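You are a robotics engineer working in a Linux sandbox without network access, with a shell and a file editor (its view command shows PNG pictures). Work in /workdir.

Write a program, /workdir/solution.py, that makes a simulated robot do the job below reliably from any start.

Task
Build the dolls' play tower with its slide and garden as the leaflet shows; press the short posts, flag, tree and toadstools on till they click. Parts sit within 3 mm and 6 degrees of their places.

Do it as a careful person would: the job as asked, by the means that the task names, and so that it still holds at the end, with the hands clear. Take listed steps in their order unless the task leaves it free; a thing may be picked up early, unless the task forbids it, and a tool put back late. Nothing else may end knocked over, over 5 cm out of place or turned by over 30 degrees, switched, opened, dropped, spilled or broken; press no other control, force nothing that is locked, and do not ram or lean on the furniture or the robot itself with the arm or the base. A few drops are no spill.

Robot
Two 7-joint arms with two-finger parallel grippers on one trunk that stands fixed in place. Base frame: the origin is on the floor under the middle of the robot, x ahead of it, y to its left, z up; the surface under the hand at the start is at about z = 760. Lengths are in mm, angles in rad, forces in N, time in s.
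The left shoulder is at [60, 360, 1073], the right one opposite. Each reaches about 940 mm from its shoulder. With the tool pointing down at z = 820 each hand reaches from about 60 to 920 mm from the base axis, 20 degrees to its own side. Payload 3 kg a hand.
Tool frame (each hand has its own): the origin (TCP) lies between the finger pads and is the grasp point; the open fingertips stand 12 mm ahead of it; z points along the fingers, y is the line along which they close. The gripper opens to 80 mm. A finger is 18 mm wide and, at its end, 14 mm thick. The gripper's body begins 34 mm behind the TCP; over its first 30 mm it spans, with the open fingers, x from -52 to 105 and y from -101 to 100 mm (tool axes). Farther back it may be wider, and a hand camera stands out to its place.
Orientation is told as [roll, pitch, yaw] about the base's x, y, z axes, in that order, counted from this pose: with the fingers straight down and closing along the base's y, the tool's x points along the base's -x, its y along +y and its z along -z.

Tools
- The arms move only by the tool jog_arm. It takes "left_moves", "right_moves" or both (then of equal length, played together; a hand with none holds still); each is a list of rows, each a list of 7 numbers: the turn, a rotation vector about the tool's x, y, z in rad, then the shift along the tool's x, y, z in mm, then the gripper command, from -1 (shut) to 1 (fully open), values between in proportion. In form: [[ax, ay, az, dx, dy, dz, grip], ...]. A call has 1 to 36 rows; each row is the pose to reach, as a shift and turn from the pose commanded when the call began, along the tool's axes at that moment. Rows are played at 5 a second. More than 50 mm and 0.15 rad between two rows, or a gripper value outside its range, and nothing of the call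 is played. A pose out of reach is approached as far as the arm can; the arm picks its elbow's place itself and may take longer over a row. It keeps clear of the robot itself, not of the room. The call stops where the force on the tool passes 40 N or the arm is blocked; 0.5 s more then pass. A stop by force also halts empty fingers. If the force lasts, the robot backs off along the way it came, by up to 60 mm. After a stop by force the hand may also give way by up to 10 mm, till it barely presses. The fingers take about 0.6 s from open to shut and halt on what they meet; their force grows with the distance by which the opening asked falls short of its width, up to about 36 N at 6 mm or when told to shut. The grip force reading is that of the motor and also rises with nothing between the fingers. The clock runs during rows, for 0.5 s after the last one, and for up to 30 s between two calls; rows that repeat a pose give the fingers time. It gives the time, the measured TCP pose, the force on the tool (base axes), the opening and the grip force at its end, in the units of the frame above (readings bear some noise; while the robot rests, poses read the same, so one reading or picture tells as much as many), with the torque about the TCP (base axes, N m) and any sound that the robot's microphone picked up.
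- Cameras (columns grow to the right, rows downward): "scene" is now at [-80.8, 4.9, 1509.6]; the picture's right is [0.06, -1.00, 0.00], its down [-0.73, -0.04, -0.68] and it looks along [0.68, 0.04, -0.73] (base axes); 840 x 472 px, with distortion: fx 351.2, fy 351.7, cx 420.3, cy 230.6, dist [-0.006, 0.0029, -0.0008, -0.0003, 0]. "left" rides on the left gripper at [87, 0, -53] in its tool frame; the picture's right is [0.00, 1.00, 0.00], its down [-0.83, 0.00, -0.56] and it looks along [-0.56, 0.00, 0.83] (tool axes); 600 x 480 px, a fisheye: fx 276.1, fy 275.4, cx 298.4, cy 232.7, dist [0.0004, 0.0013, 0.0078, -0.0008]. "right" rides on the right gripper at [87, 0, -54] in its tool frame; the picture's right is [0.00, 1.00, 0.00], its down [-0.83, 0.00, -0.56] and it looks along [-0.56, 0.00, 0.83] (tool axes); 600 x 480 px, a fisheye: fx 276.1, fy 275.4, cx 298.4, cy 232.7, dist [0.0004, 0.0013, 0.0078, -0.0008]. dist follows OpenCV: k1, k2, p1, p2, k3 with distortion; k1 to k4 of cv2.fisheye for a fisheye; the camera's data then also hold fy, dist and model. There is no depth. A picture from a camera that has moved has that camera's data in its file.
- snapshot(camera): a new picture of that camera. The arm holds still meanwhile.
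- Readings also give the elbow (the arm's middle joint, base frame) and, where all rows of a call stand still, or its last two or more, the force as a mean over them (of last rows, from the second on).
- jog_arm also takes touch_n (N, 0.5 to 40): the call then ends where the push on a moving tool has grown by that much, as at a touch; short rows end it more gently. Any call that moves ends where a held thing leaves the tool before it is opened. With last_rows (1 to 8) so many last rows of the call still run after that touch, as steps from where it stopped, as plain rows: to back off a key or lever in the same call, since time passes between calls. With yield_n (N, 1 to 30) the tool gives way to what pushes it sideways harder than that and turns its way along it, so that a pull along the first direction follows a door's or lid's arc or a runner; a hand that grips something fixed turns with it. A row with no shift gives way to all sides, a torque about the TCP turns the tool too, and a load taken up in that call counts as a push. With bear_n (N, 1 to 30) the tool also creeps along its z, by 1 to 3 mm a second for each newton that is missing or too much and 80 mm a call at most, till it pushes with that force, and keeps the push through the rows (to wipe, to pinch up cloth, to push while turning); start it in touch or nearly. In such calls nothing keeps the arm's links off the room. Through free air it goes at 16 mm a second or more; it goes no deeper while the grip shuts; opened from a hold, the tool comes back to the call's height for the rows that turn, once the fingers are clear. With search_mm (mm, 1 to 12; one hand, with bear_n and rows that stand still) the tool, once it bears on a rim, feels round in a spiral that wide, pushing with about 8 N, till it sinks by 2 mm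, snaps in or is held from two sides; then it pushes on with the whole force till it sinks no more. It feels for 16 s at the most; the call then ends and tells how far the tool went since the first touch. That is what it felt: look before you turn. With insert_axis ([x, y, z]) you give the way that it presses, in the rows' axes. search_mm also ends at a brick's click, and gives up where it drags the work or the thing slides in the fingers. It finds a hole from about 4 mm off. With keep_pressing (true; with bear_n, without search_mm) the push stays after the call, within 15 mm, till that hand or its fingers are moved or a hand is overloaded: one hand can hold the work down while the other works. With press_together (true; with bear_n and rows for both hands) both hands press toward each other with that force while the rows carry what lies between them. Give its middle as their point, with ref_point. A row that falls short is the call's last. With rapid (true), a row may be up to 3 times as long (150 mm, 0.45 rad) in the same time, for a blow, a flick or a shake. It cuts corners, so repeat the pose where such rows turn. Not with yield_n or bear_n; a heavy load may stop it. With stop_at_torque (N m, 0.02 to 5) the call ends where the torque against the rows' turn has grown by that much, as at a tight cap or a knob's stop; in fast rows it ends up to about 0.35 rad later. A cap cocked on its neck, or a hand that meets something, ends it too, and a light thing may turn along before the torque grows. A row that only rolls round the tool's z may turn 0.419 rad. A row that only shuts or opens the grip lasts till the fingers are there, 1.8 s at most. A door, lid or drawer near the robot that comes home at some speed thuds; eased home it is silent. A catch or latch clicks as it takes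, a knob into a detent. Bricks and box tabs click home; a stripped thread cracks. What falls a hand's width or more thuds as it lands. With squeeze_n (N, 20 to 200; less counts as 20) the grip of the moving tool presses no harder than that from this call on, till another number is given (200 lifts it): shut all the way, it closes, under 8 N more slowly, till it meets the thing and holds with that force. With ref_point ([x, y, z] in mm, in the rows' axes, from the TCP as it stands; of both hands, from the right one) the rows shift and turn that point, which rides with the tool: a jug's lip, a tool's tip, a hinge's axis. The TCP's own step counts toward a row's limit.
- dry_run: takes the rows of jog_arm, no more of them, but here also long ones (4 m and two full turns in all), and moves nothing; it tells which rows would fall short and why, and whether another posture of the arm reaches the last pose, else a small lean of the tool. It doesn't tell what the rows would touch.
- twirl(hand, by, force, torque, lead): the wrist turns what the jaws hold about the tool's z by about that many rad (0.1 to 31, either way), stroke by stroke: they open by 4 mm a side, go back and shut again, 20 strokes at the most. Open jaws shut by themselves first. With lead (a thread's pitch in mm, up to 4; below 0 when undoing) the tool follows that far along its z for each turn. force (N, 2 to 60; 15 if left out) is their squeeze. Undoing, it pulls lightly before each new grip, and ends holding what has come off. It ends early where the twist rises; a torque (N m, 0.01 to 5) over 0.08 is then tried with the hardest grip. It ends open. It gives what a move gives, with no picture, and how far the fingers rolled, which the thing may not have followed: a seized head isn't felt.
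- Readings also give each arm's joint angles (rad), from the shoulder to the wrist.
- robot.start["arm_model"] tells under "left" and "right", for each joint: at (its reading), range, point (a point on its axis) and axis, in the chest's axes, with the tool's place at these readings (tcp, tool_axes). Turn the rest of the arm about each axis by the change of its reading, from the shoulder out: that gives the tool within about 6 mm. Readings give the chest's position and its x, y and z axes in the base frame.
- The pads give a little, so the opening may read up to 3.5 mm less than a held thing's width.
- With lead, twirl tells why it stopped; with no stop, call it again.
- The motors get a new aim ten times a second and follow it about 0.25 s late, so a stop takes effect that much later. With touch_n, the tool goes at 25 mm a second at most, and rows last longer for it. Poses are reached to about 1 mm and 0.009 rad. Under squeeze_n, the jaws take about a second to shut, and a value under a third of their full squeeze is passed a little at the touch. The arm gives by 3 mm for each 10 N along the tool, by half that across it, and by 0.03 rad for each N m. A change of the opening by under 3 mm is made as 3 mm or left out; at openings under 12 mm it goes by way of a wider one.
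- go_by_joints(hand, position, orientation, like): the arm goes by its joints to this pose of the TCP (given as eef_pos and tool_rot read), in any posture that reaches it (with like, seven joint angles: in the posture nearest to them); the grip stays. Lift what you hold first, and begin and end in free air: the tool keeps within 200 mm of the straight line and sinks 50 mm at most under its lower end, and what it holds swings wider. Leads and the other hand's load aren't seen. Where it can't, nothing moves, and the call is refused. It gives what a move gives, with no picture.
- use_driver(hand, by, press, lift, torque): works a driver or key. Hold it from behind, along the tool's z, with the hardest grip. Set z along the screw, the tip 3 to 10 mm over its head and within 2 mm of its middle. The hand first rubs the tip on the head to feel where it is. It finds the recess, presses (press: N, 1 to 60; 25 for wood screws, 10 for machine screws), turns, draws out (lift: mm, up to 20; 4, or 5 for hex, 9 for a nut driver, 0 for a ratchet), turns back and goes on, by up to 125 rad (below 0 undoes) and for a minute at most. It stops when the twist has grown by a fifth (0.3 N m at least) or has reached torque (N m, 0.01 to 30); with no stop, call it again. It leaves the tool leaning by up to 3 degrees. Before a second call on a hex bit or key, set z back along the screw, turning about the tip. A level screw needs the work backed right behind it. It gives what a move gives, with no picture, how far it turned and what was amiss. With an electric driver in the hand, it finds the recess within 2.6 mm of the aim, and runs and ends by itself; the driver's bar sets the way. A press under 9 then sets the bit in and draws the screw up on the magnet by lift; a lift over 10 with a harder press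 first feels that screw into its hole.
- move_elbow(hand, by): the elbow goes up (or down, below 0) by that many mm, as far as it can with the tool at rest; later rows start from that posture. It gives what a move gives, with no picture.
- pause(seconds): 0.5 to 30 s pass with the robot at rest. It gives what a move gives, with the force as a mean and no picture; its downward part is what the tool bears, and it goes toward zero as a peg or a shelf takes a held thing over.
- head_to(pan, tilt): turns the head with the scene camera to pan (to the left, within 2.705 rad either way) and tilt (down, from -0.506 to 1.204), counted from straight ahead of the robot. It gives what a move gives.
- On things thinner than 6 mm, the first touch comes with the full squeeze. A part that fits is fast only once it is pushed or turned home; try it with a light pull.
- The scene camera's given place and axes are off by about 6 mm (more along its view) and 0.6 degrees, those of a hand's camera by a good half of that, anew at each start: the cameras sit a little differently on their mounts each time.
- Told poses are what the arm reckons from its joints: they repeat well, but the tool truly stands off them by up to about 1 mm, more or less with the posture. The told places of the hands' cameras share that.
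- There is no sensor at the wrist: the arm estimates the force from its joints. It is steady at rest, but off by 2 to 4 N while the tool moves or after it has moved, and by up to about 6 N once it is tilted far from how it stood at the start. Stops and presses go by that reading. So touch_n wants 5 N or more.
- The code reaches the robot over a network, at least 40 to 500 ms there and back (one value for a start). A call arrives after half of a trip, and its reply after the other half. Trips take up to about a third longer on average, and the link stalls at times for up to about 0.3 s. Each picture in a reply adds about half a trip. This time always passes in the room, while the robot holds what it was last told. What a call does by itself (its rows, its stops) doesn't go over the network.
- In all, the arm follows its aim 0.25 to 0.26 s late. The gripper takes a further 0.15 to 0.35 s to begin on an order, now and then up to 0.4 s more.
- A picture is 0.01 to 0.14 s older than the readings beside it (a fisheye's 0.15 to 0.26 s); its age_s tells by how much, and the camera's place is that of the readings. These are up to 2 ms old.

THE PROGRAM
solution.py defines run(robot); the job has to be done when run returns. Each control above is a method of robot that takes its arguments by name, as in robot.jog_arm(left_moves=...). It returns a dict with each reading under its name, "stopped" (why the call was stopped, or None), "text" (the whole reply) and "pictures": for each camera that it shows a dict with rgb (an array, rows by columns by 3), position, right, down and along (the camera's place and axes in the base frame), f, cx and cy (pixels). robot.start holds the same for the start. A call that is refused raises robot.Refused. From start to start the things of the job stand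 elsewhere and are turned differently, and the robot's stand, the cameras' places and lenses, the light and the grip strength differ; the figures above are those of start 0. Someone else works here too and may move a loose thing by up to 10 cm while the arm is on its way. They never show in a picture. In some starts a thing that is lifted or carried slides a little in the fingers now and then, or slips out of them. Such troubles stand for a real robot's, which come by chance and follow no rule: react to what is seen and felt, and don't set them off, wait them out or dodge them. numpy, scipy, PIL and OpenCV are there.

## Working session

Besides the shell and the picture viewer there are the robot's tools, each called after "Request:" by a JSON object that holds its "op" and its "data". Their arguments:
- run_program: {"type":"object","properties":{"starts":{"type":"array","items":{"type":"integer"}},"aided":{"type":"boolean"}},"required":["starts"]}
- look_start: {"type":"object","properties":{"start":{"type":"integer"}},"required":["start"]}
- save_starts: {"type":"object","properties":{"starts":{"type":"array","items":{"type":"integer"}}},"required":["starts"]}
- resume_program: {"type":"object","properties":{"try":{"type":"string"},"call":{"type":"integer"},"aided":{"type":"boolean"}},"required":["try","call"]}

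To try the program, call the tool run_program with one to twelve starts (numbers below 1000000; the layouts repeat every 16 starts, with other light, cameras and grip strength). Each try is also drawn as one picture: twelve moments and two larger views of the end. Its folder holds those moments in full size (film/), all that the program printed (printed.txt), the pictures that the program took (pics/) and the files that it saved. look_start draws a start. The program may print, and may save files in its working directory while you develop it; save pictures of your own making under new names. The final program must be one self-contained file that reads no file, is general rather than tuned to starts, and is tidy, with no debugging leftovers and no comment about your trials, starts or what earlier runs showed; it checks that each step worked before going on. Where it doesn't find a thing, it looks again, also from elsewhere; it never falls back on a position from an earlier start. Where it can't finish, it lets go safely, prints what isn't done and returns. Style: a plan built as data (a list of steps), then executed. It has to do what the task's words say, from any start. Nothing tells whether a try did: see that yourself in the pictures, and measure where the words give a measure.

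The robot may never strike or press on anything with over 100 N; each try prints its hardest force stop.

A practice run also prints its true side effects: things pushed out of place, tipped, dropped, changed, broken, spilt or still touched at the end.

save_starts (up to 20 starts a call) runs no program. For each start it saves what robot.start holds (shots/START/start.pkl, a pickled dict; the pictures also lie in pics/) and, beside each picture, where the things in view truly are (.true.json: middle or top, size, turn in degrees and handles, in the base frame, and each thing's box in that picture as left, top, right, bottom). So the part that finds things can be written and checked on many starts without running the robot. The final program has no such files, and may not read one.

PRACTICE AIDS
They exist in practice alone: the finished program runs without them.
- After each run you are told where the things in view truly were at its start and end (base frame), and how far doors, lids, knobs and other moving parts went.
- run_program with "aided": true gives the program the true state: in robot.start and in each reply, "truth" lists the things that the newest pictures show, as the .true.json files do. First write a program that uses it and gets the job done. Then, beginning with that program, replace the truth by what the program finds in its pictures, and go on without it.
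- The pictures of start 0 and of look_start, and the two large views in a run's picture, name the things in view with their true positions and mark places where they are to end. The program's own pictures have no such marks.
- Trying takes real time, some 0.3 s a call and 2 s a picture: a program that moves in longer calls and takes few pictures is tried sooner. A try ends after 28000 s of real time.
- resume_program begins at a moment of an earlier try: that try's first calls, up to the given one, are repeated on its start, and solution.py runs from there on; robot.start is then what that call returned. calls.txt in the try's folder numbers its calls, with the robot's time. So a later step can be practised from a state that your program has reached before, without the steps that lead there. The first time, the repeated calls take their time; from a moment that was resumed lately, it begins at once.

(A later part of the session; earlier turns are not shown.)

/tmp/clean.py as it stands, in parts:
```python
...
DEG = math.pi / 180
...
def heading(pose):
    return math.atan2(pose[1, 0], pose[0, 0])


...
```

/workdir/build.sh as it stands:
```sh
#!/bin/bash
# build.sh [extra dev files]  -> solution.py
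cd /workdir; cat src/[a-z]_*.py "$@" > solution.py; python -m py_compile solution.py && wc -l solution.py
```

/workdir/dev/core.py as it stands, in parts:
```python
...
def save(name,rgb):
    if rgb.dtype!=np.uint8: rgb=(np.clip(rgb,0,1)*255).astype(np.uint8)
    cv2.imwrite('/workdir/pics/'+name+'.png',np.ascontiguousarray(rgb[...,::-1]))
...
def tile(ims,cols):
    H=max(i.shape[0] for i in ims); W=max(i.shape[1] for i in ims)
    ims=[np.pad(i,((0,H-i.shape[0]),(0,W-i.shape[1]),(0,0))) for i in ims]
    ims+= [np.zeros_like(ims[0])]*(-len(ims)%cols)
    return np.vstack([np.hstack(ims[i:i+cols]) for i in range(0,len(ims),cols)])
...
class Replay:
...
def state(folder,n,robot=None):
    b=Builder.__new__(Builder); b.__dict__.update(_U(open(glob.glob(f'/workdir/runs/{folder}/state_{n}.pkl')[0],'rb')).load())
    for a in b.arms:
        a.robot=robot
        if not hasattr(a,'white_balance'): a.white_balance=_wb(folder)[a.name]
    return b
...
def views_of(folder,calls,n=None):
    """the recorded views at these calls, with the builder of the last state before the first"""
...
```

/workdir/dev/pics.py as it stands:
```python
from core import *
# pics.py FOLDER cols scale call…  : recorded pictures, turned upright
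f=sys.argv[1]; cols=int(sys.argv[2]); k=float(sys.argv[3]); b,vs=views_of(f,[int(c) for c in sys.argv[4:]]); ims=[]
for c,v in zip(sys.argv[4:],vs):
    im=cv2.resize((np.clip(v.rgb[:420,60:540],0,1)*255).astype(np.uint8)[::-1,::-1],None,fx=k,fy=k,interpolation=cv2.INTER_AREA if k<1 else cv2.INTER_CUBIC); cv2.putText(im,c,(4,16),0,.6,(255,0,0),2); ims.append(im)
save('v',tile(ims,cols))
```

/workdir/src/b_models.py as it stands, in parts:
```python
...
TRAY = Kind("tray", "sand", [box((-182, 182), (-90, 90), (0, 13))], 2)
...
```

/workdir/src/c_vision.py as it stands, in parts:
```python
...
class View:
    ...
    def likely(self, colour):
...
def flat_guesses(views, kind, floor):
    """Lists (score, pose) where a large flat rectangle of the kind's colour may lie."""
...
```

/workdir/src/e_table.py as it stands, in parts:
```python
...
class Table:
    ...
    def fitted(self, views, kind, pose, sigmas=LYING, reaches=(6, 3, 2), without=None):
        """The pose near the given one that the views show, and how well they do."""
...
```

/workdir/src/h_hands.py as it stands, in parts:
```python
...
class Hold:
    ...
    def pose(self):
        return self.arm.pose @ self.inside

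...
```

View /workdir/runs/025_start62/film.png

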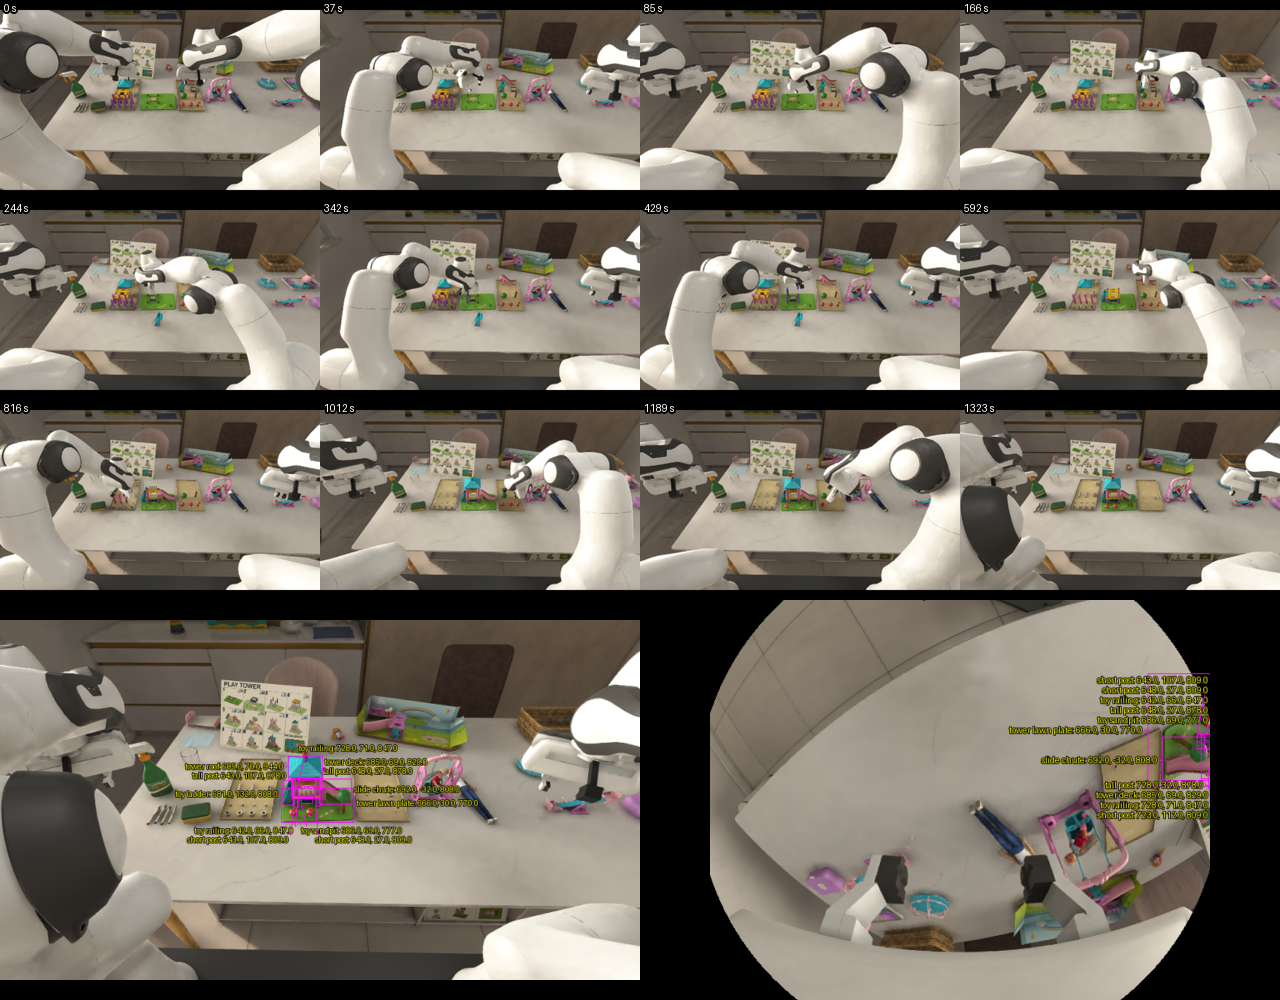

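```bash
cd /workdir; cat dev/cfg.json; ./build.sh dev/rec.py
```

```text
{}
2566 solution.py
```

Request:
{"op": "run_program", "data": {"starts": [49,50,51,52,53,54,57,58]}}

```text
start 49: the program ran to its end; ended at 1409 s after 628 calls; force stops 0; side effects: none; picture: runs/026_start49/film.png
truly, at the start (base frame, mm): tower lawn plate middle [692.0, -23.0, 770.0], turned -167.0 degrees; toy sandpit middle [757.0, -304.0, 773.0], turned -88.0 degrees; tall post middle [597.0, 305.0, 808.0], turned -91.0 degrees; tall post middle [597.0, 261.0, 808.0], turned -91.0 degrees; tall post middle [596.0, 217.0, 808.0], turned -91.0 degrees; tall post middle [596.0, 173.0, 808.0], turned -91.0 degrees; tower deck middle [685.0, 268.0, 776.0], turned -91.0 degrees; slide chute middle [846.0, -257.0, 804.0], turned -88.0 degrees; toy ladder middle [754.0, -214.0, 804.0], turned 92.0 degrees; toy railing middle [684.0, 174.0, 787.0], turned -1.0 degrees; toy railing middle [822.0, 172.0, 787.0], turned -1.0 degrees; tower roof middle [823.0, 264.0, 794.0], turned -91.0 degrees; short post middle [552.0, 306.0, 804.0], turned -91.0 degrees; short post middle [552.0, 262.0, 804.0], turned -91.0 degrees; short post middle [551.0, 218.0, 804.0], turned -91.0 degrees; short post middle [551.0, 174.0, 804.0], turned -91.0 degrees
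truly, at the end (base frame, mm): tower lawn plate middle [687.0, -27.0, 770.0], turned -166.0 degrees; toy sandpit middle [728.0, -39.0, 777.0], turned 104.0 degrees; tall post middle [699.0, -88.0, 878.0], turned -166.0 degrees; tall post middle [681.0, -10.0, 878.0], turned -166.0 degrees; tall post middle [758.0, 9.0, 878.0], turned -61.0 degrees; tall post middle [777.0, -69.0, 878.0], turned -75.0 degrees; tower deck middle [729.0, -39.0, 829.0], turned 104.0 degrees; slide chute middle [631.0, -63.0, 808.0], turned -166.0 degrees; toy ladder middle [790.0, -24.0, 808.0], turned 14.0 degrees; toy railing middle [719.0, 2.0, 847.0], turned -166.0 degrees; toy railing middle [739.0, -81.0, 847.0], turned 14.0 degrees; tower roof middle [728.0, -40.0, 944.0], turned -166.0 degrees; short post middle [680.0, -10.0, 809.0], turned -2.0 degrees; short post middle [699.0, -88.0, 809.0], turned -110.0 degrees; short post middle [777.0, -69.0, 809.0], turned -106.0 degrees; short post middle [758.0, 9.0, 809.0], turned -152.0 degrees
sandpit: stopped in row 4 (right hand): the held thing left the tool; the commanded pose is now the measured one
The play tower is built.
calls 628 real s 1693 cpu s 121

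start 50: the program ran to its end; ended at 1325 s after 627 calls; force stops 0; side effects: none; picture: runs/026_start50/film.png
truly, at the start (base frame, mm): tower lawn plate middle [557.0, 105.0, 770.0], turned 161.0 degrees; toy sandpit middle [772.0, -177.0, 773.0], turned -87.0 degrees; tall post middle [600.0, 404.0, 808.0], turned -90.0 degrees; tall post middle [600.0, 360.0, 808.0], turned -90.0 degrees; tall post middle [600.0, 316.0, 808.0], turned -90.0 degrees; tall post middle [600.0, 272.0, 808.0], turned -90.0 degrees; tower deck middle [688.0, 368.0, 776.0], turned -90.0 degrees; slide chute middle [859.0, -128.0, 804.0], turned -87.0 degrees; toy ladder middle [767.0, -87.0, 804.0], turned 93.0 degrees; toy railing middle [688.0, 274.0, 787.0], turned 0.0 degrees; toy railing middle [826.0, 274.0, 787.0], turned 0.0 degrees; tower roof middle [826.0, 366.0, 794.0], turned -90.0 degrees; short post middle [555.0, 404.0, 804.0], turned -90.0 degrees; short post middle [555.0, 360.0, 804.0], turned -90.0 degrees; short post middle [555.0, 316.0, 804.0], turned -90.0 degrees; short post middle [555.0, 272.0, 804.0], turned -90.0 degrees
truly, at the end (base frame, mm): tower lawn plate middle [558.0, 107.0, 770.0], turned 162.0 degrees; toy sandpit middle [586.0, 74.0, 777.0], turned -18.0 degrees; tall post middle [536.0, 48.0, 878.0], turned 178.0 degrees; tall post middle [561.0, 125.0, 878.0], turned -78.0 degrees; tall post middle [612.0, 24.0, 878.0], turned -78.0 degrees; tall post middle [637.0, 100.0, 878.0], turned -93.0 degrees; tower deck middle [587.0, 74.0, 829.0], turned 72.0 degrees; slide chute middle [491.0, 105.0, 808.0], turned 162.0 degrees; toy ladder middle [647.0, 54.0, 808.0], turned -18.0 degrees; toy railing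 middle [601.0, 115.0, 847.0], turned 162.0 degrees; toy railing middle [573.0, 34.0, 847.0], turned -18.0 degrees; tower roof middle [587.0, 74.0, 944.0], turned 162.0 degrees; short post middle [536.0, 48.0, 809.0], turned 102.0 degrees; short post middle [612.0, 24.0, 809.0], turned -123.0 degrees; toy flag middle [580.0, 76.0, 985.0], turned 162.0 degrees; toy tree trunk middle [486.0, 185.0, 802.0], turned -44.0 degrees
The play tower is built.
calls 627 real s 1676 cpu s 104

start 51: the program ran to its end; ended at 1361 s after 624 calls; force stops 0; side effects: none; picture: runs/026_start51/film.png
truly, at the start (base frame, mm): tower lawn plate middle [706.0, -9.0, 770.0], turned -24.0 degrees; toy sandpit middle [766.0, -304.0, 773.0], turned -88.0 degrees; tall post middle [621.0, 300.0, 808.0], turned -90.0 degrees; tall post middle [621.0, 256.0, 808.0], turned -90.0 degrees; tall post middle [621.0, 212.0, 808.0], turned -90.0 degrees; tall post middle [621.0, 168.0, 808.0], turned -90.0 degrees; tower deck middle [709.0, 264.0, 776.0], turned -90.0 degrees; slide chute middle [854.0, -255.0, 804.0], turned -88.0 degrees; toy ladder middle [762.0, -213.0, 804.0], turned 92.0 degrees; toy railing middle [709.0, 170.0, 787.0], turned 0.0 degrees; toy railing middle [847.0, 170.0, 787.0], turned 0.0 degrees; tower roof middle [847.0, 262.0, 794.0], turned -90.0 degrees; short post middle [576.0, 300.0, 804.0], turned -90.0 degrees; short post middle [576.0, 256.0, 804.0], turned -90.0 degrees; short post middle [576.0, 212.0, 804.0], turned -90.0 degrees; short post middle [576.0, 168.0, 804.0], turned -90.0 degrees
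truly, at the end (base frame, mm): tower lawn plate middle [704.0, -10.0, 770.0], turned -24.0 degrees; toy sandpit middle [678.0, 25.0, 777.0], turned 156.0 degrees; tall post middle [731.0, 46.0, 878.0], turned -176.0 degrees; tall post middle [699.0, -27.0, 878.0], turned 171.0 degrees; tall post middle [626.0, 5.0, 878.0], turned -82.0 degrees; tall post middle [658.0, 78.0, 878.0], turned -87.0 degrees; tower deck middle [678.0, 25.0, 829.0], turned 66.0 degrees; slide chute middle [771.0, -16.0, 808.0], turned -23.0 degrees; toy ladder middle [620.0, 50.0, 808.0], turned 156.0 degrees; toy railing middle [661.0, -14.0, 847.0], turned 156.0 degrees; toy railing middle [695.0, 64.0, 847.0], turned -24.0 degrees; tower roof middle [679.0, 25.0, 944.0], turned -114.0 degrees; short post middle [699.0, -28.0, 809.0], turned 141.0 degrees; short post middle [658.0, 78.0, 809.0], turned -84.0 degrees; short post middle [625.0, 5.0, 809.0], turned -99.0 degrees; toy flag middle [685.0, 23.0, 985.0], turned -22.0 degrees
sandpit: stopped in row 4 (right hand): the held thing left the tool; the commanded pose is now the measured one
slide: not where it was: slide
The play tower is built.
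calls 624 real s 1694 cpu s 122

start 52: the program ran to its end; ended at 1663 s after 579 calls; force stops 0; side effects: none; picture: runs/026_start52/film.png
truly, at the start (base frame, mm): tower lawn plate middle [630.0, -60.0, 770.0], turned -90.0 degrees; toy sandpit middle [758.0, -362.0, 773.0], turned -91.0 degrees; tall post middle [600.0, 254.0, 808.0], turned -90.0 degrees; tall post middle [600.0, 210.0, 808.0], turned -90.0 degrees; tall post middle [600.0, 166.0, 808.0], turned -90.0 degrees; tall post middle [600.0, 122.0, 808.0], turned -90.0 degrees; tower deck middle [688.0, 218.0, 776.0], turned -90.0 degrees; slide chute middle [849.0, -319.0, 804.0], turned -91.0 degrees; toy ladder middle [760.0, -271.0, 804.0], turned 89.0 degrees; toy railing middle [688.0, 124.0, 787.0], turned 0.0 degrees; toy railing middle [826.0, 124.0, 787.0], turned 0.0 degrees; tower roof middle [826.0, 216.0, 794.0], turned -90.0 degrees; short post middle [555.0, 254.0, 804.0], turned -90.0 degrees; short post middle [555.0, 210.0, 804.0], turned -90.0 degrees; short post middle [555.0, 166.0, 804.0], turned -90.0 degrees; short post middle [555.0, 122.0, 804.0], turned -90.0 degrees
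truly, at the end (base frame, mm): tower lawn plate middle [628.0, -59.0, 770.0], turned -89.0 degrees; toy sandpit middle [650.0, -21.0, 777.0], turned 90.0 degrees; tall post middle [600.0, 254.0, 808.0], turned -90.0 degrees; tall post middle [600.0, 210.0, 808.0], turned -90.0 degrees; tall post middle [600.0, 166.0, 808.0], turned -90.0 degrees; tall post middle [600.0, 122.0, 808.0], turned -90.0 degrees; tower deck middle [650.0, -21.0, 829.0], turned 91.0 degrees; slide chute middle [652.0, -122.0, 808.0], turned -89.0 degrees; toy ladder middle [649.0, 42.0, 808.0], turned 91.0 degrees; toy railing middle [693.0, -21.0, 847.0], turned 91.0 degrees; toy railing middle [607.0, -22.0, 847.0], turned 91.0 degrees; tower roof middle [826.0, 216.0, 794.0], turned -90.0 degrees; short post middle [610.0, -61.0, 809.0], turned -89.0 degrees; short post middle [690.0, -61.0, 809.0], turned -60.0 degrees; short post middle [690.0, 19.0, 809.0], turned -149.0 degrees; short post middle [610.0, 19.0, 809.0], turned -104.0 degrees
short post 2: not where it was: railing
short post 4: not where it was: railing
railing 1: no hand can bring the part to its place
railing 1: no hand can bring the part to its place
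railing 1: no hand can bring the part to its place
railing 1: no hand can bring the part to its place
railing 1: no hand can bring the part to its place
railing 1: no hand can bring the part to its place
railing 1: no hand can bring the part to its place
railing 1: no hand can bring the part to its place
railing 1: no hand can bring the part to its place
railing 1: no hand can bring the part to its place
railing 1: no hand can bring the part to its place
railing 1: no hand can bring the part to its place
railing 1: no hand can bring the part to its place
railing 1: no hand can bring the part to its place
railing 1: no hand can bring the part to its place
railing 1: no hand can bring the part to its place
Stopped: railing 1 did not work
Not done: railing 1, tall post 1, tall post 2, tall post 3, tall post 4, roof, trunk, flag, toadstool 1, toadstool 2, crown
calls 579 real s 1841 cpu s 333

start 53: the program ran to its end; ended at 1201 s after 569 calls; force stops 0; side effects: none; picture: runs/026_start53/film.png
truly, at the start (base frame, mm): tower lawn plate middle [630.0, -26.0, 770.0], turned 2.0 degrees; toy sandpit middle [819.0, -310.0, 773.0], turned -84.0 degrees; tall post middle [651.0, 247.0, 808.0], turned -89.0 degrees; tall post middle [652.0, 203.0, 808.0], turned -89.0 degrees; tall post middle [653.0, 159.0, 808.0], turned -89.0 degrees; tall post middle [653.0, 115.0, 808.0], turned -89.0 degrees; tower deck middle [740.0, 213.0, 776.0], turned -89.0 degrees; slide chute middle [903.0, -256.0, 804.0], turned -84.0 degrees; toy ladder middle [809.0, -220.0, 804.0], turned 96.0 degrees; toy railing middle [741.0, 119.0, 787.0], turned 1.0 degrees; toy railing middle [879.0, 121.0, 787.0], turned 1.0 degrees; tower roof middle [878.0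, 213.0, 794.0], turned -89.0 degrees; short post middle [606.0, 246.0, 804.0], turned -89.0 degrees; short post middle [607.0, 202.0, 804.0], turned -89.0 degrees; short post middle [608.0, 158.0, 804.0], turned -89.0 degrees; short post middle [608.0, 114.0, 804.0], turned -89.0 degrees
truly, at the end (base frame, mm): tower lawn plate middle [632.0, -29.0, 770.0], turned 3.0 degrees; toy sandpit middle [593.0, -9.0, 777.0], turned -177.0 degrees; tall post middle [630.0, 33.0, 878.0], turned -175.0 degrees; tall post middle [635.0, -47.0, 878.0], turned -87.0 degrees; tall post middle [555.0, -51.0, 878.0], turned -85.0 degrees; tall post middle [551.0, 29.0, 878.0], turned -143.0 degrees; tower deck middle [593.0, -9.0, 829.0], turned 3.0 degrees; slide chute middle [695.0, -3.0, 808.0], turned 4.0 degrees; toy ladder middle [530.0, -12.0, 808.0], turned -177.0 degrees; toy railing middle [596.0, -52.0, 847.0], turned -177.0 degrees; toy railing middle [591.0, 34.0, 847.0], turned -177.0 degrees; tower roof middle [592.0, -9.0, 944.0], turned -87.0 degrees; short post middle [635.0, -47.0, 809.0], turned -10.0 degrees; short post middle [551.0, 29.0, 809.0], turned -71.0 degrees; short post middle [555.0, -51.0, 809.0], turned -160.0 degrees; toy flag middle [599.0, -9.0, 985.0], turned 3.0 degrees
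The play tower is built.
calls 569 real s 1495 cpu s 96

start 54: the program ran to its end; ended at 1348 s after 596 calls; force stops 0; side effects: none; picture: runs/026_start54/film.png
truly, at the start (base frame, mm): tower lawn plate middle [613.0, 36.0, 770.0], turned -91.0 degrees; toy sandpit middle [755.0, -252.0, 773.0], turned -90.0 degrees; tall post middle [600.0, 349.0, 808.0], turned -91.0 degrees; tall post middle [599.0, 305.0, 808.0], turned -91.0 degrees; tall post middle [599.0, 261.0, 808.0], turned -91.0 degrees; tall post middle [598.0, 217.0, 808.0], turned -91.0 degrees; tower deck middle [687.0, 311.0, 776.0], turned -91.0 degrees; slide chute middle [845.0, -207.0, 804.0], turned -90.0 degrees; toy ladder middle [755.0, -162.0, 804.0], turned 90.0 degrees; toy railing middle [686.0, 217.0, 787.0], turned -1.0 degrees; toy railing middle [824.0, 215.0, 787.0], turned -1.0 degrees; tower roof middle [825.0, 307.0, 794.0], turned -91.0 degrees; short post middle [555.0, 349.0, 804.0], turned -91.0 degrees; short post middle [554.0, 305.0, 804.0], turned -91.0 degrees; short post middle [554.0, 261.0, 804.0], turned -91.0 degrees; short post middle [553.0, 217.0, 804.0], turned -91.0 degrees
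truly, at the end (base frame, mm): tower lawn plate middle [608.0, 37.0, 770.0], turned -90.0 degrees; toy sandpit middle [630.0, 75.0, 777.0], turned -90.0 degrees; tall post middle [670.0, 35.0, 878.0], turned -166.0 degrees; tall post middle [591.0, 35.0, 878.0], turned -165.0 degrees; tall post middle [670.0, 115.0, 878.0], turned -74.0 degrees; tall post middle [590.0, 115.0, 878.0], turned -75.0 degrees; tower deck middle [631.0, 75.0, 829.0], turned 90.0 degrees; slide chute middle [631.0, -26.0, 808.0], turned -90.0 degrees; toy ladder middle [630.0, 139.0, 808.0], turned 90.0 degrees; toy railing middle [674.0, 76.0, 847.0], turned -90.0 degrees; toy railing middle [588.0, 75.0, 847.0], turned -90.0 degrees; tower roof middle [630.0, 75.0, 944.0], turned -179.0 degrees; short post middle [670.0, 35.0, 809.0], turned -61.0 degrees; short post middle [590.0, 35.0, 809.0], turned -90.0 degrees; short post middle [590.0, 115.0, 809.0], turned -88.0 degrees; toy flag middle [630.0, 68.0, 985.0], turned -88.0 degrees
sandpit: stopped in row 27 (right hand): the held thing left the tool; the commanded pose is now the measured one
The play tower is built.
calls 596 real s 1624 cpu s 104

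start 57: the program ran to its end; ended at 1374 s after 607 calls; force stops 0; side effects: none; picture: runs/026_start57/film.png
truly, at the start (base frame, mm): tower lawn plate middle [619.0, -10.0, 770.0], turned -167.0 degrees; toy sandpit middle [811.0, -303.0, 773.0], turned -89.0 degrees; tall post middle [648.0, 310.0, 808.0], turned -90.0 degrees; tall post middle [648.0, 266.0, 808.0], turned -90.0 degrees; tall post middle [648.0, 222.0, 808.0], turned -90.0 degrees; tall post middle [647.0, 178.0, 808.0], turned -90.0 degrees; tower deck middle [736.0, 273.0, 776.0], turned -90.0 degrees; slide chute middle [900.0, -258.0, 804.0], turned -89.0 degrees; toy ladder middle [810.0, -213.0, 804.0], turned 91.0 degrees; toy railing middle [735.0, 179.0, 787.0], turned 0.0 degrees; toy railing middle [873.0, 178.0, 787.0], turned 0.0 degrees; tower roof middle [874.0, 270.0, 794.0], turned -90.0 degrees; short post middle [603.0, 310.0, 804.0], turned -90.0 degrees; short post middle [603.0, 266.0, 804.0], turned -90.0 degrees; short post middle [603.0, 222.0, 804.0], turned -90.0 degrees; short post middle [602.0, 178.0, 804.0], turned -90.0 degrees
truly, at the end (base frame, mm): tower lawn plate middle [618.0, -9.0, 770.0], turned -167.0 degrees; toy sandpit middle [660.0, -21.0, 777.0], turned -77.0 degrees; tall post middle [631.0, -69.0, 878.0], turned 162.0 degrees; tall post middle [690.0, 27.0, 878.0], turned -62.0 degrees; tall post middle [709.0, -51.0, 878.0], turned 13.0 degrees; tall post middle [612.0, 8.0, 878.0], turned 31.0 degrees; tower deck middle [661.0, -21.0, 829.0], turned 103.0 degrees; slide chute middle [562.0, -45.0, 808.0], turned -167.0 degrees; toy ladder middle [722.0, -7.0, 808.0], turned 13.0 degrees; toy railing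 middle [651.0, 21.0, 847.0], turned -166.0 degrees; toy railing middle [671.0, -62.0, 847.0], turned 13.0 degrees; tower roof middle [660.0, -22.0, 944.0], turned -167.0 degrees; short post middle [612.0, 8.0, 809.0], turned -77.0 degrees; short post middle [631.0, -70.0, 809.0], turned 72.0 degrees; short post middle [709.0, -51.0, 809.0], turned -107.0 degrees; short post middle [690.0, 27.0, 809.0], turned 43.0 degrees
sandpit: not where it was: ladder
The play tower is built.
calls 607 real s 1660 cpu s 121

start 58: the program ran to its end; ended at 3687 s after 1471 calls; force stops 0; side effects: none; picture: runs/026_start58/film.png
truly, at the start (base frame, mm): tower lawn plate middle [599.0, 48.0, 770.0], turned -91.0 degrees; toy sandpit middle [713.0, -256.0, 773.0], turned -93.0 degrees; tall post middle [550.0, 354.0, 808.0], turned -90.0 degrees; tall post middle [550.0, 310.0, 808.0], turned -90.0 degrees; tall post middle [550.0, 266.0, 808.0], turned -90.0 degrees; tall post middle [550.0, 222.0, 808.0], turned -90.0 degrees; tower deck middle [638.0, 318.0, 776.0], turned -90.0 degrees; slide chute middle [805.0, -216.0, 804.0], turned -93.0 degrees; toy ladder middle [717.0, -166.0, 804.0], turned 87.0 degrees; toy railing middle [638.0, 224.0, 787.0], turned 0.0 degrees; toy railing middle [776.0, 224.0, 787.0], turned 0.0 degrees; tower roof middle [776.0, 316.0, 794.0], turned -90.0 degrees; short post middle [505.0, 354.0, 804.0], turned -90.0 degrees; short post middle [505.0, 310.0, 804.0], turned -90.0 degrees; short post middle [505.0, 266.0, 804.0], turned -90.0 degrees; short post middle [505.0, 222.0, 804.0], turned -90.0 degrees
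truly, at the end (base frame, mm): tower lawn plate middle [599.0, 47.0, 770.0], turned -91.0 degrees; toy sandpit middle [621.0, 85.0, 777.0], turned -91.0 degrees; tall post middle [550.0, 354.0, 808.0], turned -90.0 degrees; tall post middle [550.0, 310.0, 808.0], turned -90.0 degrees; tall post middle [550.0, 266.0, 808.0], turned -90.0 degrees; tall post middle [550.0, 222.0, 808.0], turned -90.0 degrees; tower deck middle [638.0, 318.0, 776.0], turned -90.0 degrees; slide chute middle [805.0, -216.0, 804.0], turned -93.0 degrees; toy ladder middle [420.0, 27.0, 800.0], turned 90.0 degrees; toy railing middle [638.0, 224.0, 787.0], turned 0.0 degrees; toy railing middle [776.0, 224.0, 787.0], turned 0.0 degrees; tower roof middle [776.0, 316.0, 794.0], turned -90.0 degrees; short post middle [661.0, 45.0, 809.0], turned 29.0 degrees; short post middle [581.0, 46.0, 809.0], turned -17.0 degrees; short post middle [662.0, 125.0, 809.0], turned -136.0 degrees; short post middle [582.0, 125.0, 809.0], turned -105.0 degrees
sandpit: not where it was: sandpit
Stopped: the deck is not to be found
Not done: deck, ladder, slide, railing 1, railing 2, tall post 1, tall post 2, tall post 3, tall post 4, roof, trunk, flag, toadstool 1, toadstool 2, crown
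calls 1471 real s 3550 cpu s 450
```

```bash
cd /workdir; grep -nE "railing|TROUBLE|state" runs/026_start52/trace.txt | cut -c1-200 | head -70
```

```text
6:[52] state sandpit
34:[92] state short post 1
53:[114] state short post 2
57:[124] elsewhere railing [-55.67 -51.57  -3.98] 0.56 0.63 1.0
58:[124] TROUBLE not where it was: railing
79:[149] still there railing
82:[149] state short post 3
101:[169] state short post 4
103:[171] elsewhere railing [10.69  1.15 -0.02] 0.72 0.72 0.94
104:[171] TROUBLE not where it was: railing
107:[182] locate railing [687. 118. 785.] | 442 [688. 124. 765.] 0 0.63 0.83 | 436 [688. 124. 765.] 0 0.63 0.83 | 434 [688. 124. 765.] 0 0.62 0.83
128:[205] state deck
148:[228] state ladder
153:[238] unsure railing 0.4 0.95 66 7
174:[260] state slide
195:[286] state railing 1
196:[286] == railing railing 1 left 16 16 (0, 0, 33) 2.4
215:[311] placed railing 1 [-0.81 -0.78  0.19] [-0.06 -0.06  0.39] 0.8 0.84 535 plate [628.05 -59.27 760.  ]
216:[311] state railing 2
217:[311] == railing railing 2 left 16 16 (-21, 0, 33) 6.1
235:[331] placed railing 2 [-0.11  0.24 -0.27] [-0.48  0.11  0.12] 0.62 0.7 291 plate [627.91 -59.78 760.  ]
238:[341] placed railing 2 [0.78 0.27 1.89] [-0.17 -0.23  0.49] 0.45 0.69 281 plate [630.92 -57.97 760.  ]
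239:[341] placed railing 1 [-1.18 -0.28  0.71] [-0.07 -0.26 -2.  ] 0.39 0.73 240 plate [630.92 -57.97 760.  ]
243:[341] placed railing 2 [0.77 0.39 1.86] [-0.17 -0.22  0.47] 0.45 0.69 279 plate [630.92 -58.08 760.  ]
246:[351] placed railing 2 [ 0.86  0.96 -0.17] [-0.26 -0.05  0.42] 0.52 0.76 445 plate [629.96 -58.9  760.  ]
248:[351] placed railing 1 [-1.25 -0.29  0.71] [-0.1  -0.19 -2.04] 0.41 0.72 255 plate [630.91 -57.97 760.  ]
250:[360] placed railing 1 [-0.13 -0.04 -0.45] [ 0.52 -0.23 -0.99] 0.42 0.75 347 plate [630.62 -58.23 760.  ]
251:[360] state railing 1
253:[378] locate railing [ 598. -200.  771.] | 39 [ 592. -218.  779.] 151 0.28 0.64 | 33 [ 578. -217.  739.] 31 0.26 0.68 | 33 [ 582. -206.  774.] 156 0.27 0.68
255:[387] locate railing [ 660. -196.  774.] | 12 [ 665. -207.  742.] 29 0.18 0.46 | 12 [ 661. -213.  736.] 18 0.17 0.52 | 8 [ 648. -201.  782.] 161 0.15 0.47
256:[387] locate railing [602. -17. 858.] | 63 [607. -20. 826.] 2 0.37 0.58 | 61 [607. -21. 826.] 0 0.32 0.57 | 17 [601. -15. 843.] 31 0.22 0.43
258:[407] locate railing [813.  51. 859.] | 22 [821.  62. 889.] 106 0.25 0.34 | 5 [841.  31. 854.] 68 0.15 0.30 | 5 [834.  75. 859.] 55 0.13 0.31
262:[419] locate railing [ 778. -217.  845.] | 1 [ 787. -212.  865.] 106 0.10 0.15 | 1 [ 763. -212.  879.] 169 0.08 0.13 | 1 [ 747. -205.  863.] 106 0.08 0.11
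266:[441] locate railing [955.  24. 848.] | 238 [955.   8. 829.] 21 0.61 0.92 | 189 [933.  22. 861.] 140 0.59 0.81 | 110 [959.  46. 837.] 59 0.48 0.82
267:[441] TROUBLE no hand can bring the part to its place
269:[451] locate railing [964.  19. 846.] | 143 [971.  24. 845.] 89 0.64 0.96 | 123 [965.  40. 855.] 104 0.58 0.92 | 89 [983.  22. 846.] 80 0.50 0.85
270:[451] TROUBLE no hand can bring the part to its place
271:[460] locate railing [968.  19. 844.] | 87 [983.  31. 845.] 98 0.59 0.86 | 83 [941.   2. 857.] 109 0.48 0.87 | 73 [953.  -8. 852.] 92 0.47 0.84
272:[460] TROUBLE no hand can bring the part to its place
273:[469] locate railing [968.  20. 844.] | 134 [965.  41. 854.] 102 0.60 0.90 | 91 [962.  -8. 848.] 97 0.55 0.95 | 81 [941.   6. 857.] 108 0.48 0.87
274:[469] TROUBLE no hand can bring the part to its place
275:[478] locate railing [966.  21. 845.] | 143 [972.  25. 844.] 87 0.63 0.94 | 113 [966.  40. 852.] 100 0.54 0.92 | 87 [942.   7. 857.] 109 0.49 0.88
276:[478] TROUBLE no hand can bring the part to its place
277:[487] locate railing [968.  18. 844.] | 85 [959. -10. 849.] 100 0.54 0.93 | 85 [988.  -2. 840.] 74 0.52 0.94 | 76 [985.   1. 844.] 83 0.53 0.96
278:[487] TROUBLE no hand can bring the part to its place
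279:[496] locate railing [966.  19. 845.] | 128 [965.  40. 853.] 102 0.59 0.92 | 115 [972.  34. 848.] 91 0.60 0.95 | 91 [951.  -5. 852.] 99 0.53 0.92
280:[496] TROUBLE no hand can bring the part to its place
281:[505] locate railing [966.  21. 845.] | 133 [966.  41. 853.] 101 0.60 0.92 | 85 [967.  30. 848.] 98 0.52 0.93 | 82 [951. -11. 853.] 94 0.50 0.88
282:[505] TROUBLE no hand can bring the part to its place
283:[514] locate railing [966.  21. 845.] | 147 [972.  25. 844.] 87 0.64 0.95 | 124 [966.  41. 854.] 102 0.57 0.91 | 88 [943.   7. 855.] 105 0.49 0.89
284:[514] TROUBLE no hand can bring the part to its place
285:[523] locate railing [966.  19. 845.] | 118 [965.  40. 854.] 103 0.57 0.93 | 116 [972.  34. 848.] 92 0.61 0.96 | 105 [960. -13. 848.] 98 0.59 0.94
286:[523] TROUBLE no hand can bring the part to its place
287:[532] locate railing [966.  20. 845.] | 97 [943.   7. 856.] 105 0.52 0.89 | 90 [973.  37. 849.] 92 0.52 0.92 | 75 [951. -11. 853.] 94 0.48 0.88
288:[532] TROUBLE no hand can bring the part to its place
289:[541] locate railing [966.  20. 845.] | 110 [972.  35. 848.] 91 0.58 0.96 | 107 [991.  11. 843.] 76 0.58 0.93 | 85 [941.   5. 857.] 108 0.49 0.87
290:[541] TROUBLE no hand can bring the part to its place
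291:[550] locate railing [966.  20. 845.] | 109 [973.  35. 849.] 91 0.58 0.94 | 84 [943.   7. 855.] 105 0.49 0.89 | 74 [978. -11. 843.] 81 0.49 0.89
292:[550] TROUBLE no hand can bring the part to its place
293:[559] locate railing [966.  20. 845.] | 114 [973.  35. 849.] 91 0.59 0.94 | 91 [941.   7. 857.] 107 0.50 0.87 | 80 [949.  17. 854.] 107 0.51 0.93
294:[559] TROUBLE no hand can bring the part to its place
295:[568] locate railing [966.  20. 845.] | 118 [973.  35. 848.] 90 0.60 0.95 | 113 [972.  36. 849.] 92 0.59 0.94 | 85 [943.   7. 856.] 105 0.50 0.89
296:[568] TROUBLE no hand can bring the part to its place
297:[577] locate railing [966.  20. 845.] | 117 [973.  35. 849.] 91 0.60 0.95 | 94 [943.   7. 856.] 105 0.51 0.89 | 89 [984.  18. 845.] 77 0.49 0.90
298:[577] TROUBLE no hand can bring the part to its place
```

```bash
cd /workdir; head -30 runs/026_start58/trace.txt | cut -c1-200; grep -nE "deck|state" runs/026_start58/trace.txt | cut -c1-200 | head -40
```

```text
[23] left [-0.96 -2.4   4.15] [-0.49  0.03  0.63] 0.9 [600.44  47.69 760.  ]
[37] right [-0.6   4.44 -7.43] [-0.07 -0.13  0.34] 0.9 [598.88  46.57 760.  ]
[53] tray [-1.84 -0.02 -0.25 -0.   -0.   -0.01] 0.66 1557
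[53] tray [ 7.68 -6.31  0.47  0.    0.   -0.01] 0.47 956
[53] state sandpit
[56] elbow left 36 [ 151.  129. 1285.] [ 200.  203. 1323.] 0.6 [-1.66 -0.7   2.14  1.92  0.74  0.94  0.89] [-2.12 -0.46  2.67  1.96  0.29  0.79  1.17]
[66] elbow left 56 [ 248.  137. 1220.] [ 266.  237. 1295.] 0.3 [-2.   -1.    1.91  1.61  0.99  1.27  0.83] [-2.41 -0.6   2.55  1.67  0.39  0.99  1.12]
[71] elbow left 30 [ 277.  228. 1278.] [ 281.  266. 1294.] 0.3 [-2.37 -0.7   2.36  1.63  0.55  1.05 -1.85] [-2.57 -0.6   2.63  1.65  0.34  0.99 -1.73]
[74] locate roof [730. 232. 820.] | 13 [764. 268. 796.] 84 0.15 0.42 | 12 [769. 275. 785.] 57 0.14 0.41 | 10 [736. 259. 819.] 107 0.13 0.39
[76] elbow left 55 [ 118.   79. 1230.] [ 204.  210. 1325.] 0.5 [-1.5  -0.97  1.88  1.89  1.04  1.15  0.75] [-2.18 -0.45  2.73  1.96  0.24  0.78  1.2 ]
[86] elbow left 60 [ 240.  106. 1171.] [ 278.  181. 1238.] 0.5 [-1.94 -1.15  2.    1.34  1.04  1.29  0.9 ] [-2.33 -0.81  2.69  1.39  0.37  1.03  1.16]
[89] elbow left 32 [ 275.  167. 1225.] [ 287.  195. 1240.] 0.5 [-2.23 -0.88  2.47  1.35  0.55  1.18 -0.27] [-2.39 -0.8   2.71  1.37  0.34  1.13 -0.17]
[92] elbow left 33 [ 287.  174. 1216.] [ 299.  204. 1231.] 0.6 [-2.28 -0.91  2.46  1.32  0.59  1.12 -1.81] [-2.44 -0.83  2.72  1.34  0.35  1.05 -1.7 ]
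[98] elbow left 61 [ 285.  152. 1186.] [ 304.  276. 1273.] 0.2 [-2.14 -1.12  1.91  1.45  1.07  1.32  0.85] [-2.72 -0.66  2.85  1.52  0.21  0.99  1.23]
[101] elbow left 32 [ 301.  229. 1250.] [ 306.  266. 1267.] 0.2 [-2.44 -0.8   2.39  1.47  0.55  1.19 -0.29] [-2.63 -0.7   2.68  1.48  0.32  1.13 -0.17]
[104] elbow left 35 [ 310.  232. 1241.] [ 314.  291. 1266.] 0.3 [-2.46 -0.84  2.36  1.45  0.63  1.11 -1.85] [-2.77 -0.69  2.8   1.48  0.25  1.01 -1.67]
[107] elbow left 30 [ 292.  226. 1260.] [ 297.  262. 1275.] 0.6 [-2.41 -0.76  2.42  1.58  0.59  0.85 -3.29] [-2.61 -0.67  2.68  1.6   0.35  0.78 -3.16]
[108] locate roof [769. 253. 804.] | 1853 [778. 316. 765.] 0 0.87 0.98 | 1845 [778. 316. 765.] 0 0.86 0.98 | 1502 [778. 316. 765.] 0 0.89 0.98
[110] elbow left 54 [ 120.   82. 1234.] [ 194.  196. 1321.] 0.5 [-1.5  -0.95  1.9   1.89  1.03  1.13  0.76] [-2.06 -0.48  2.61  1.96  0.33  0.8   1.15]
[120] elbow left 51 [ 160.  118. 1268.] [ 189.  256. 1355.] 0.8 [-1.65 -0.86  1.75  2.12  0.99  1.1   0.73] [-2.08 -0.33  2.29  2.18  0.36  0.77  1.12]
[127] locate deck [615. 266. 787.] | 41 [623. 288. 764.] 74 0.30 0.63 | 37 [622. 281. 766.] 106 0.29 0.62 | 31 [639. 285. 760.] 77 0.29 0.63
[129] elbow left 47 [ 129.   97. 1254.] [ 193.  193. 1320.] 0.6 [-1.54 -0.86  1.97  1.91  0.93  1.05  0.8 ] [-2.04 -0.48  2.58  1.96  0.34  0.79  1.13]
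[139] elbow left 58 [ 243.  109. 1175.] [ 287.  198. 1243.] 0.4 [-1.96 -1.13  2.03  1.33  1.01  1.28  0.91] [-2.43 -0.78  2.84  1.39  0.25  1.01  1.22]
[142] elbow left 34 [ 273.  163. 1222.] [ 286.  193. 1238.] 0.7 [-2.21 -0.89  2.43  1.35  0.57  1.2  -0.28] [-2.38 -0.81  2.69  1.37  0.35  1.13 -0.18]
[145] elbow left 34 [ 285.  171. 1216.] [ 297.  202. 1232.] 0.8 [-2.26 -0.92  2.44  1.33  0.61  1.11 -1.82] [-2.43 -0.83  2.7   1.35  0.37  1.04 -1.71]
[148] elbow left 29 [ 267.  167. 1236.] [ 287.  208. 1252.] 1.6 [-2.22 -0.83  2.52  1.47  0.57  0.85 -3.26] [-2.46 -0.74  2.84  1.49  0.24  0.78 -3.09]
[152] elbow left 56 [ 221.  119. 1223.] [ 250.  265. 1321.] 0.9 [-1.88 -1.    1.87  1.87  1.06  1.17  0.74] [-2.5  -0.47  2.68  1.94  0.29  0.8   1.17]
[159] locate deck [679. 265. 780.] | 26 [657. 281. 765.] 105 0.25 0.60 | 25 [654. 289. 761.] 75 0.25 0.60 | 22 [656. 284. 762.] 73 0.23 0.51
[162] elbow left 50 [ -98.  549. 1287.] [ -94.  459. 1343.] 0.5 [-2.52  1.01  2.29  2.53 -0.69  1.46  0.64] [-2.85  0.78  2.5   2.56 -0.45  1.29  0.41]
[170] elbow right 33 [ 288. -443. 1291.] [ 269. -355. 1324.] 0.8 [-0.62  0.66  0.92  1.95 -0.83  0.74 -2.44] [-0.11  0.45  0.35  2.   -0.32  0.57 -2.75]
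5:[53] state sandpit
21:[127] locate deck [615. 266. 787.] | 41 [623. 288. 764.] 74 0.30 0.63 | 37 [622. 281. 766.] 106 0.29 0.62 | 31 [639. 285. 760.] 77 0.29 0.63
28:[159] locate deck [679. 265. 780.] | 26 [657. 281. 765.] 105 0.25 0.60 | 25 [654. 289. 761.] 75 0.25 0.60 | 22 [656. 284. 762.] 73 0.23 0.51
34:[192] locate deck [593. 280. 797.] | 24 [611. 292. 816.] 125 0.20 0.43 | 16 [622. 286. 771.] 71 0.20 0.62 | 16 [601. 302. 814.] 56 0.17 0.46
35:[201] locate deck [514. 408. 780.] | 3 [523. 401. 803.] 122 0.11 0.16 | 2 [542. 408. 788.] 55 0.10 0.13 | 1 [525. 420. 758.] 59 0.09 0.10
43:[233] locate deck [1012. -417.  783.] | 19 [1016. -385.  794.] 125 0.23 0.38 | 11 [1005. -438.  793.] 125 0.21 0.33 | 11 [1012. -386.  778.] 51 0.21 0.35
46:[243] locate deck [1027. -263.  813.] | 23 [1041. -254.  812.] 139 0.30 0.41 | 18 [1046. -254.  781.] 54 0.28 0.43 | 17 [1034. -236.  798.] 38 0.28 0.38
304:[1241] state short post 1
328:[1270] state short post 2
350:[1291] state short post 3
372:[1318] state short post 4
394:[1346] state deck
395:[1363] locate deck [636. 263. 794.] | 62 [639. 288. 773.] 0 0.25 0.57 | 35 [639. 285. 755.] 69 0.29 0.67 | 32 [640. 293. 758.] 111 0.28 0.67
397:[1390] locate deck [675. 265. 778.] | 31 [651. 285. 751.] 70 0.27 0.62 | 24 [670. 275. 759.] 104 0.25 0.57 | 21 [652. 293. 765.] 110 0.23 0.55
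401:[1429] locate deck [593. 286. 799.] | 59 [602. 300. 825.] 126 0.29 0.56 | 20 [619. 286. 792.] 74 0.23 0.56 | 20 [616. 308. 813.] 47 0.19 0.52
402:[1438] locate deck [503. 409. 776.] | 5 [496. 422. 765.] 122 0.15 0.14 | 3 [483. 413. 773.] 122 0.12 0.12 | 1 [486. 411. 760.] 58 0.08 0.08
409:[1460] locate deck [1010. -420.  782.] | 10 [1001. -428.  800.] 125 0.21 0.34 | 9 [1024. -406.  809.] 103 0.20 0.32 | 9 [1008. -446.  785.] 126 0.21 0.34
411:[1469] locate deck [1027. -259.  809.] | 72 [1044. -257.  801.] 43 0.36 0.56 | 66 [1053. -263.  794.] 43 0.35 0.52 | 14 [1040. -236.  803.] 143 0.27 0.34
```

```bash
cd /workdir/dev; cat > t81.py <<'E'
from core import *
f='026_start58'
b=state(f,53)
for t in b.table.trays: print('tray',t.pose[:3,3],heading(t.pose)/DEG)
for p in b.table.parts: print(p.kind.name,p.pose[:3,3],p.lost)
R=Replay(f)
print([ (i+1,l[1].get('camera')) for i,l in enumerate(R.log[:60]) if l[0]=='snapshot'])
E
python t81.py; python pics.py 026_start58 4 0.66 2 4 7 10 25 27 29 31 46 48 50 52
```

```text
tray [ 671.67 -212.16  760.  ] 177.30025007590237
tray [1066.09 -420.43  760.  ] 72.41120227574513
slide [ 804.69 -218.83  763.78] False
ladder [ 716.88 -165.68  763.87] False
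crown [ 626.9  -163.89  763.8 ] False
sandpit [ 712.64 -258.25  763.61] False
toadstool [ 540.09 -203.12  764.05] False
toadstool [ 542.83 -142.87  763.81] False
trunk [ 622.9  -254.36  765.17] False
flag [ 537.63 -255.47  764.04] False
railing [ 487.   -196.58  760.96] False
railing [ 566.07 -109.16  761.04] False
roof [598.87  46.57   0.  ] True
deck [598.87  46.57   0.  ] True
short post [598.87  46.57   0.  ] True
short post [598.87  46.57   0.  ] True
short post [598.87  46.57   0.  ] True
short post [598.87  46.57   0.  ] True
tall post [598.87  46.57   0.  ] True
tall post [598.87  46.57   0.  ] True
tall post [598.87  46.57   0.  ] True
tall post [598.87  46.57   0.  ] True
[(2, 'left'), (4, 'right'), (7, 'left'), (10, 'right'), (13, 'left'), (15, 'left'), (17, 'left'), (19, 'left'), (21, 'left'), (23, 'left'), (27, 'right'), (29, 'right'), (31, 'right'), (33, 'right'), (35, 'right'), (37, 'right'), (39, 'right'), (41, 'right'), (43, 'right'), (45, 'right'), (47, 'right'), (49, 'right'), (51, 'right'), (53, 'right'), (57, 'left'), (59, 'left')]
```

View /workdir/runs/026_start58/film.png

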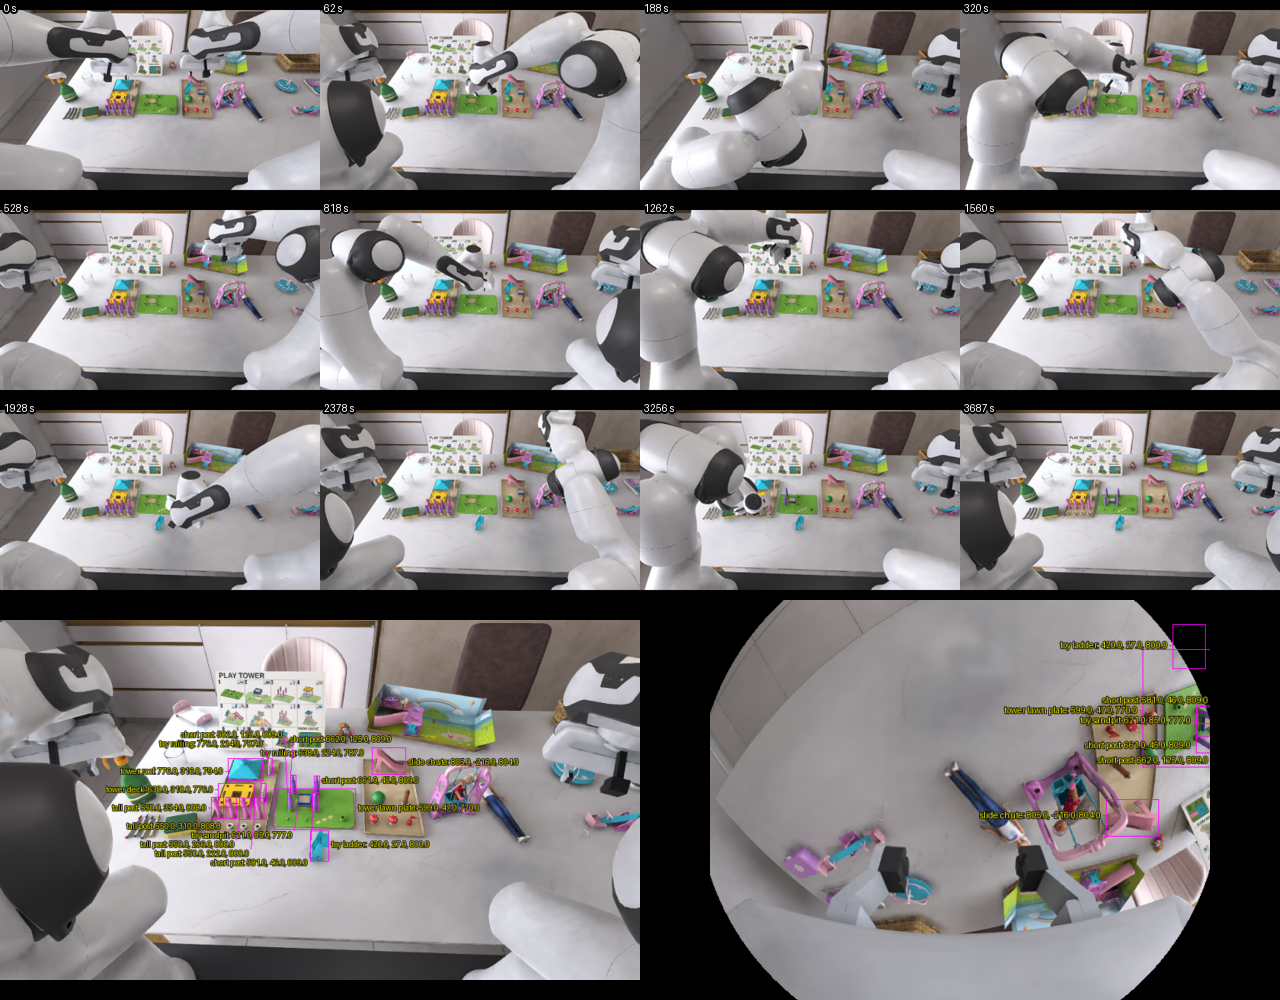

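```bash
cd /workdir/dev; cat > t82.py <<'E'
from core import *
f=sys.argv[1]
ns=sorted(int(x.split('state_')[1][:-4]) for x in glob.glob(f'/workdir/runs/{f}/state_*.pkl'))
R=Replay(f); calls=[i+1 for i,l in enumerate(R.log[:60]) if l[0]=='snapshot'][:4]
b,vs=views_of(f,calls,ns[0])
for a in b.arms: a.mount=np.eye(4)
ims=[]
for v in vs: ims.append((np.clip(v.rgb,0,1)*255).astype(np.uint8)[::-1,::-1][::1,::1][60:,60:540])
for v in vs: ims.append((np.dstack([v.likely('sand'),v.likely('lawn'),v.likely('white')])*255).astype(np.uint8)[::-1,::-1][60:,60:540])
save('v',cv2.resize(tile(ims,4),None,fx=.8,fy=.8,interpolation=cv2.INTER_AREA))
T=Table()
for s,p in sorted(flat_guesses(vs,TRAY,760.),key=lambda g:-g[0]):
    q,r=T.fitted(vs,TRAY,p,reaches=(16,10,5,3,2))
    print(round(s,2),p[:3,3],round(heading(p)/DEG),'->',q[:3,3],round(heading(q)/DEG),round(r.share,2),round(r.filled,2),round(r.matched))
E
python t82.py 026_start58
```

```text
0.62 [ 670. -210.  760.] 177 -> [ 673.51 -212.14  761.04] 178 0.44 0.84 885
0.55 [655. 260. 760.] 3 -> [663.16 279.57 756.09] 0 0.35 0.69 562
0.3 [1035. -420.  760.] 75 -> [1053.55 -427.18  760.64] 73 0.33 0.45 306
0.27 [270. 395. 760.] 90 -> [270. 395. 760.] 90 0.0 0.0 0
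0.27 [ 270. -395.  760.] 90 -> [ 270. -395.  760.] 90 0.0 0.0 0
0.24 [ 250. -120.  760.] 90 -> [ 250. -120.  760.] 90 0.0 0.0 0
0.24 [250.  90. 760.] 90 -> [250.  90. 760.] 90 0.0 0.0 0
0.15 [ 640. -515.  760.] 3 -> [ 632.4  -498.74  759.58] 24 0.04 0.09 58
```

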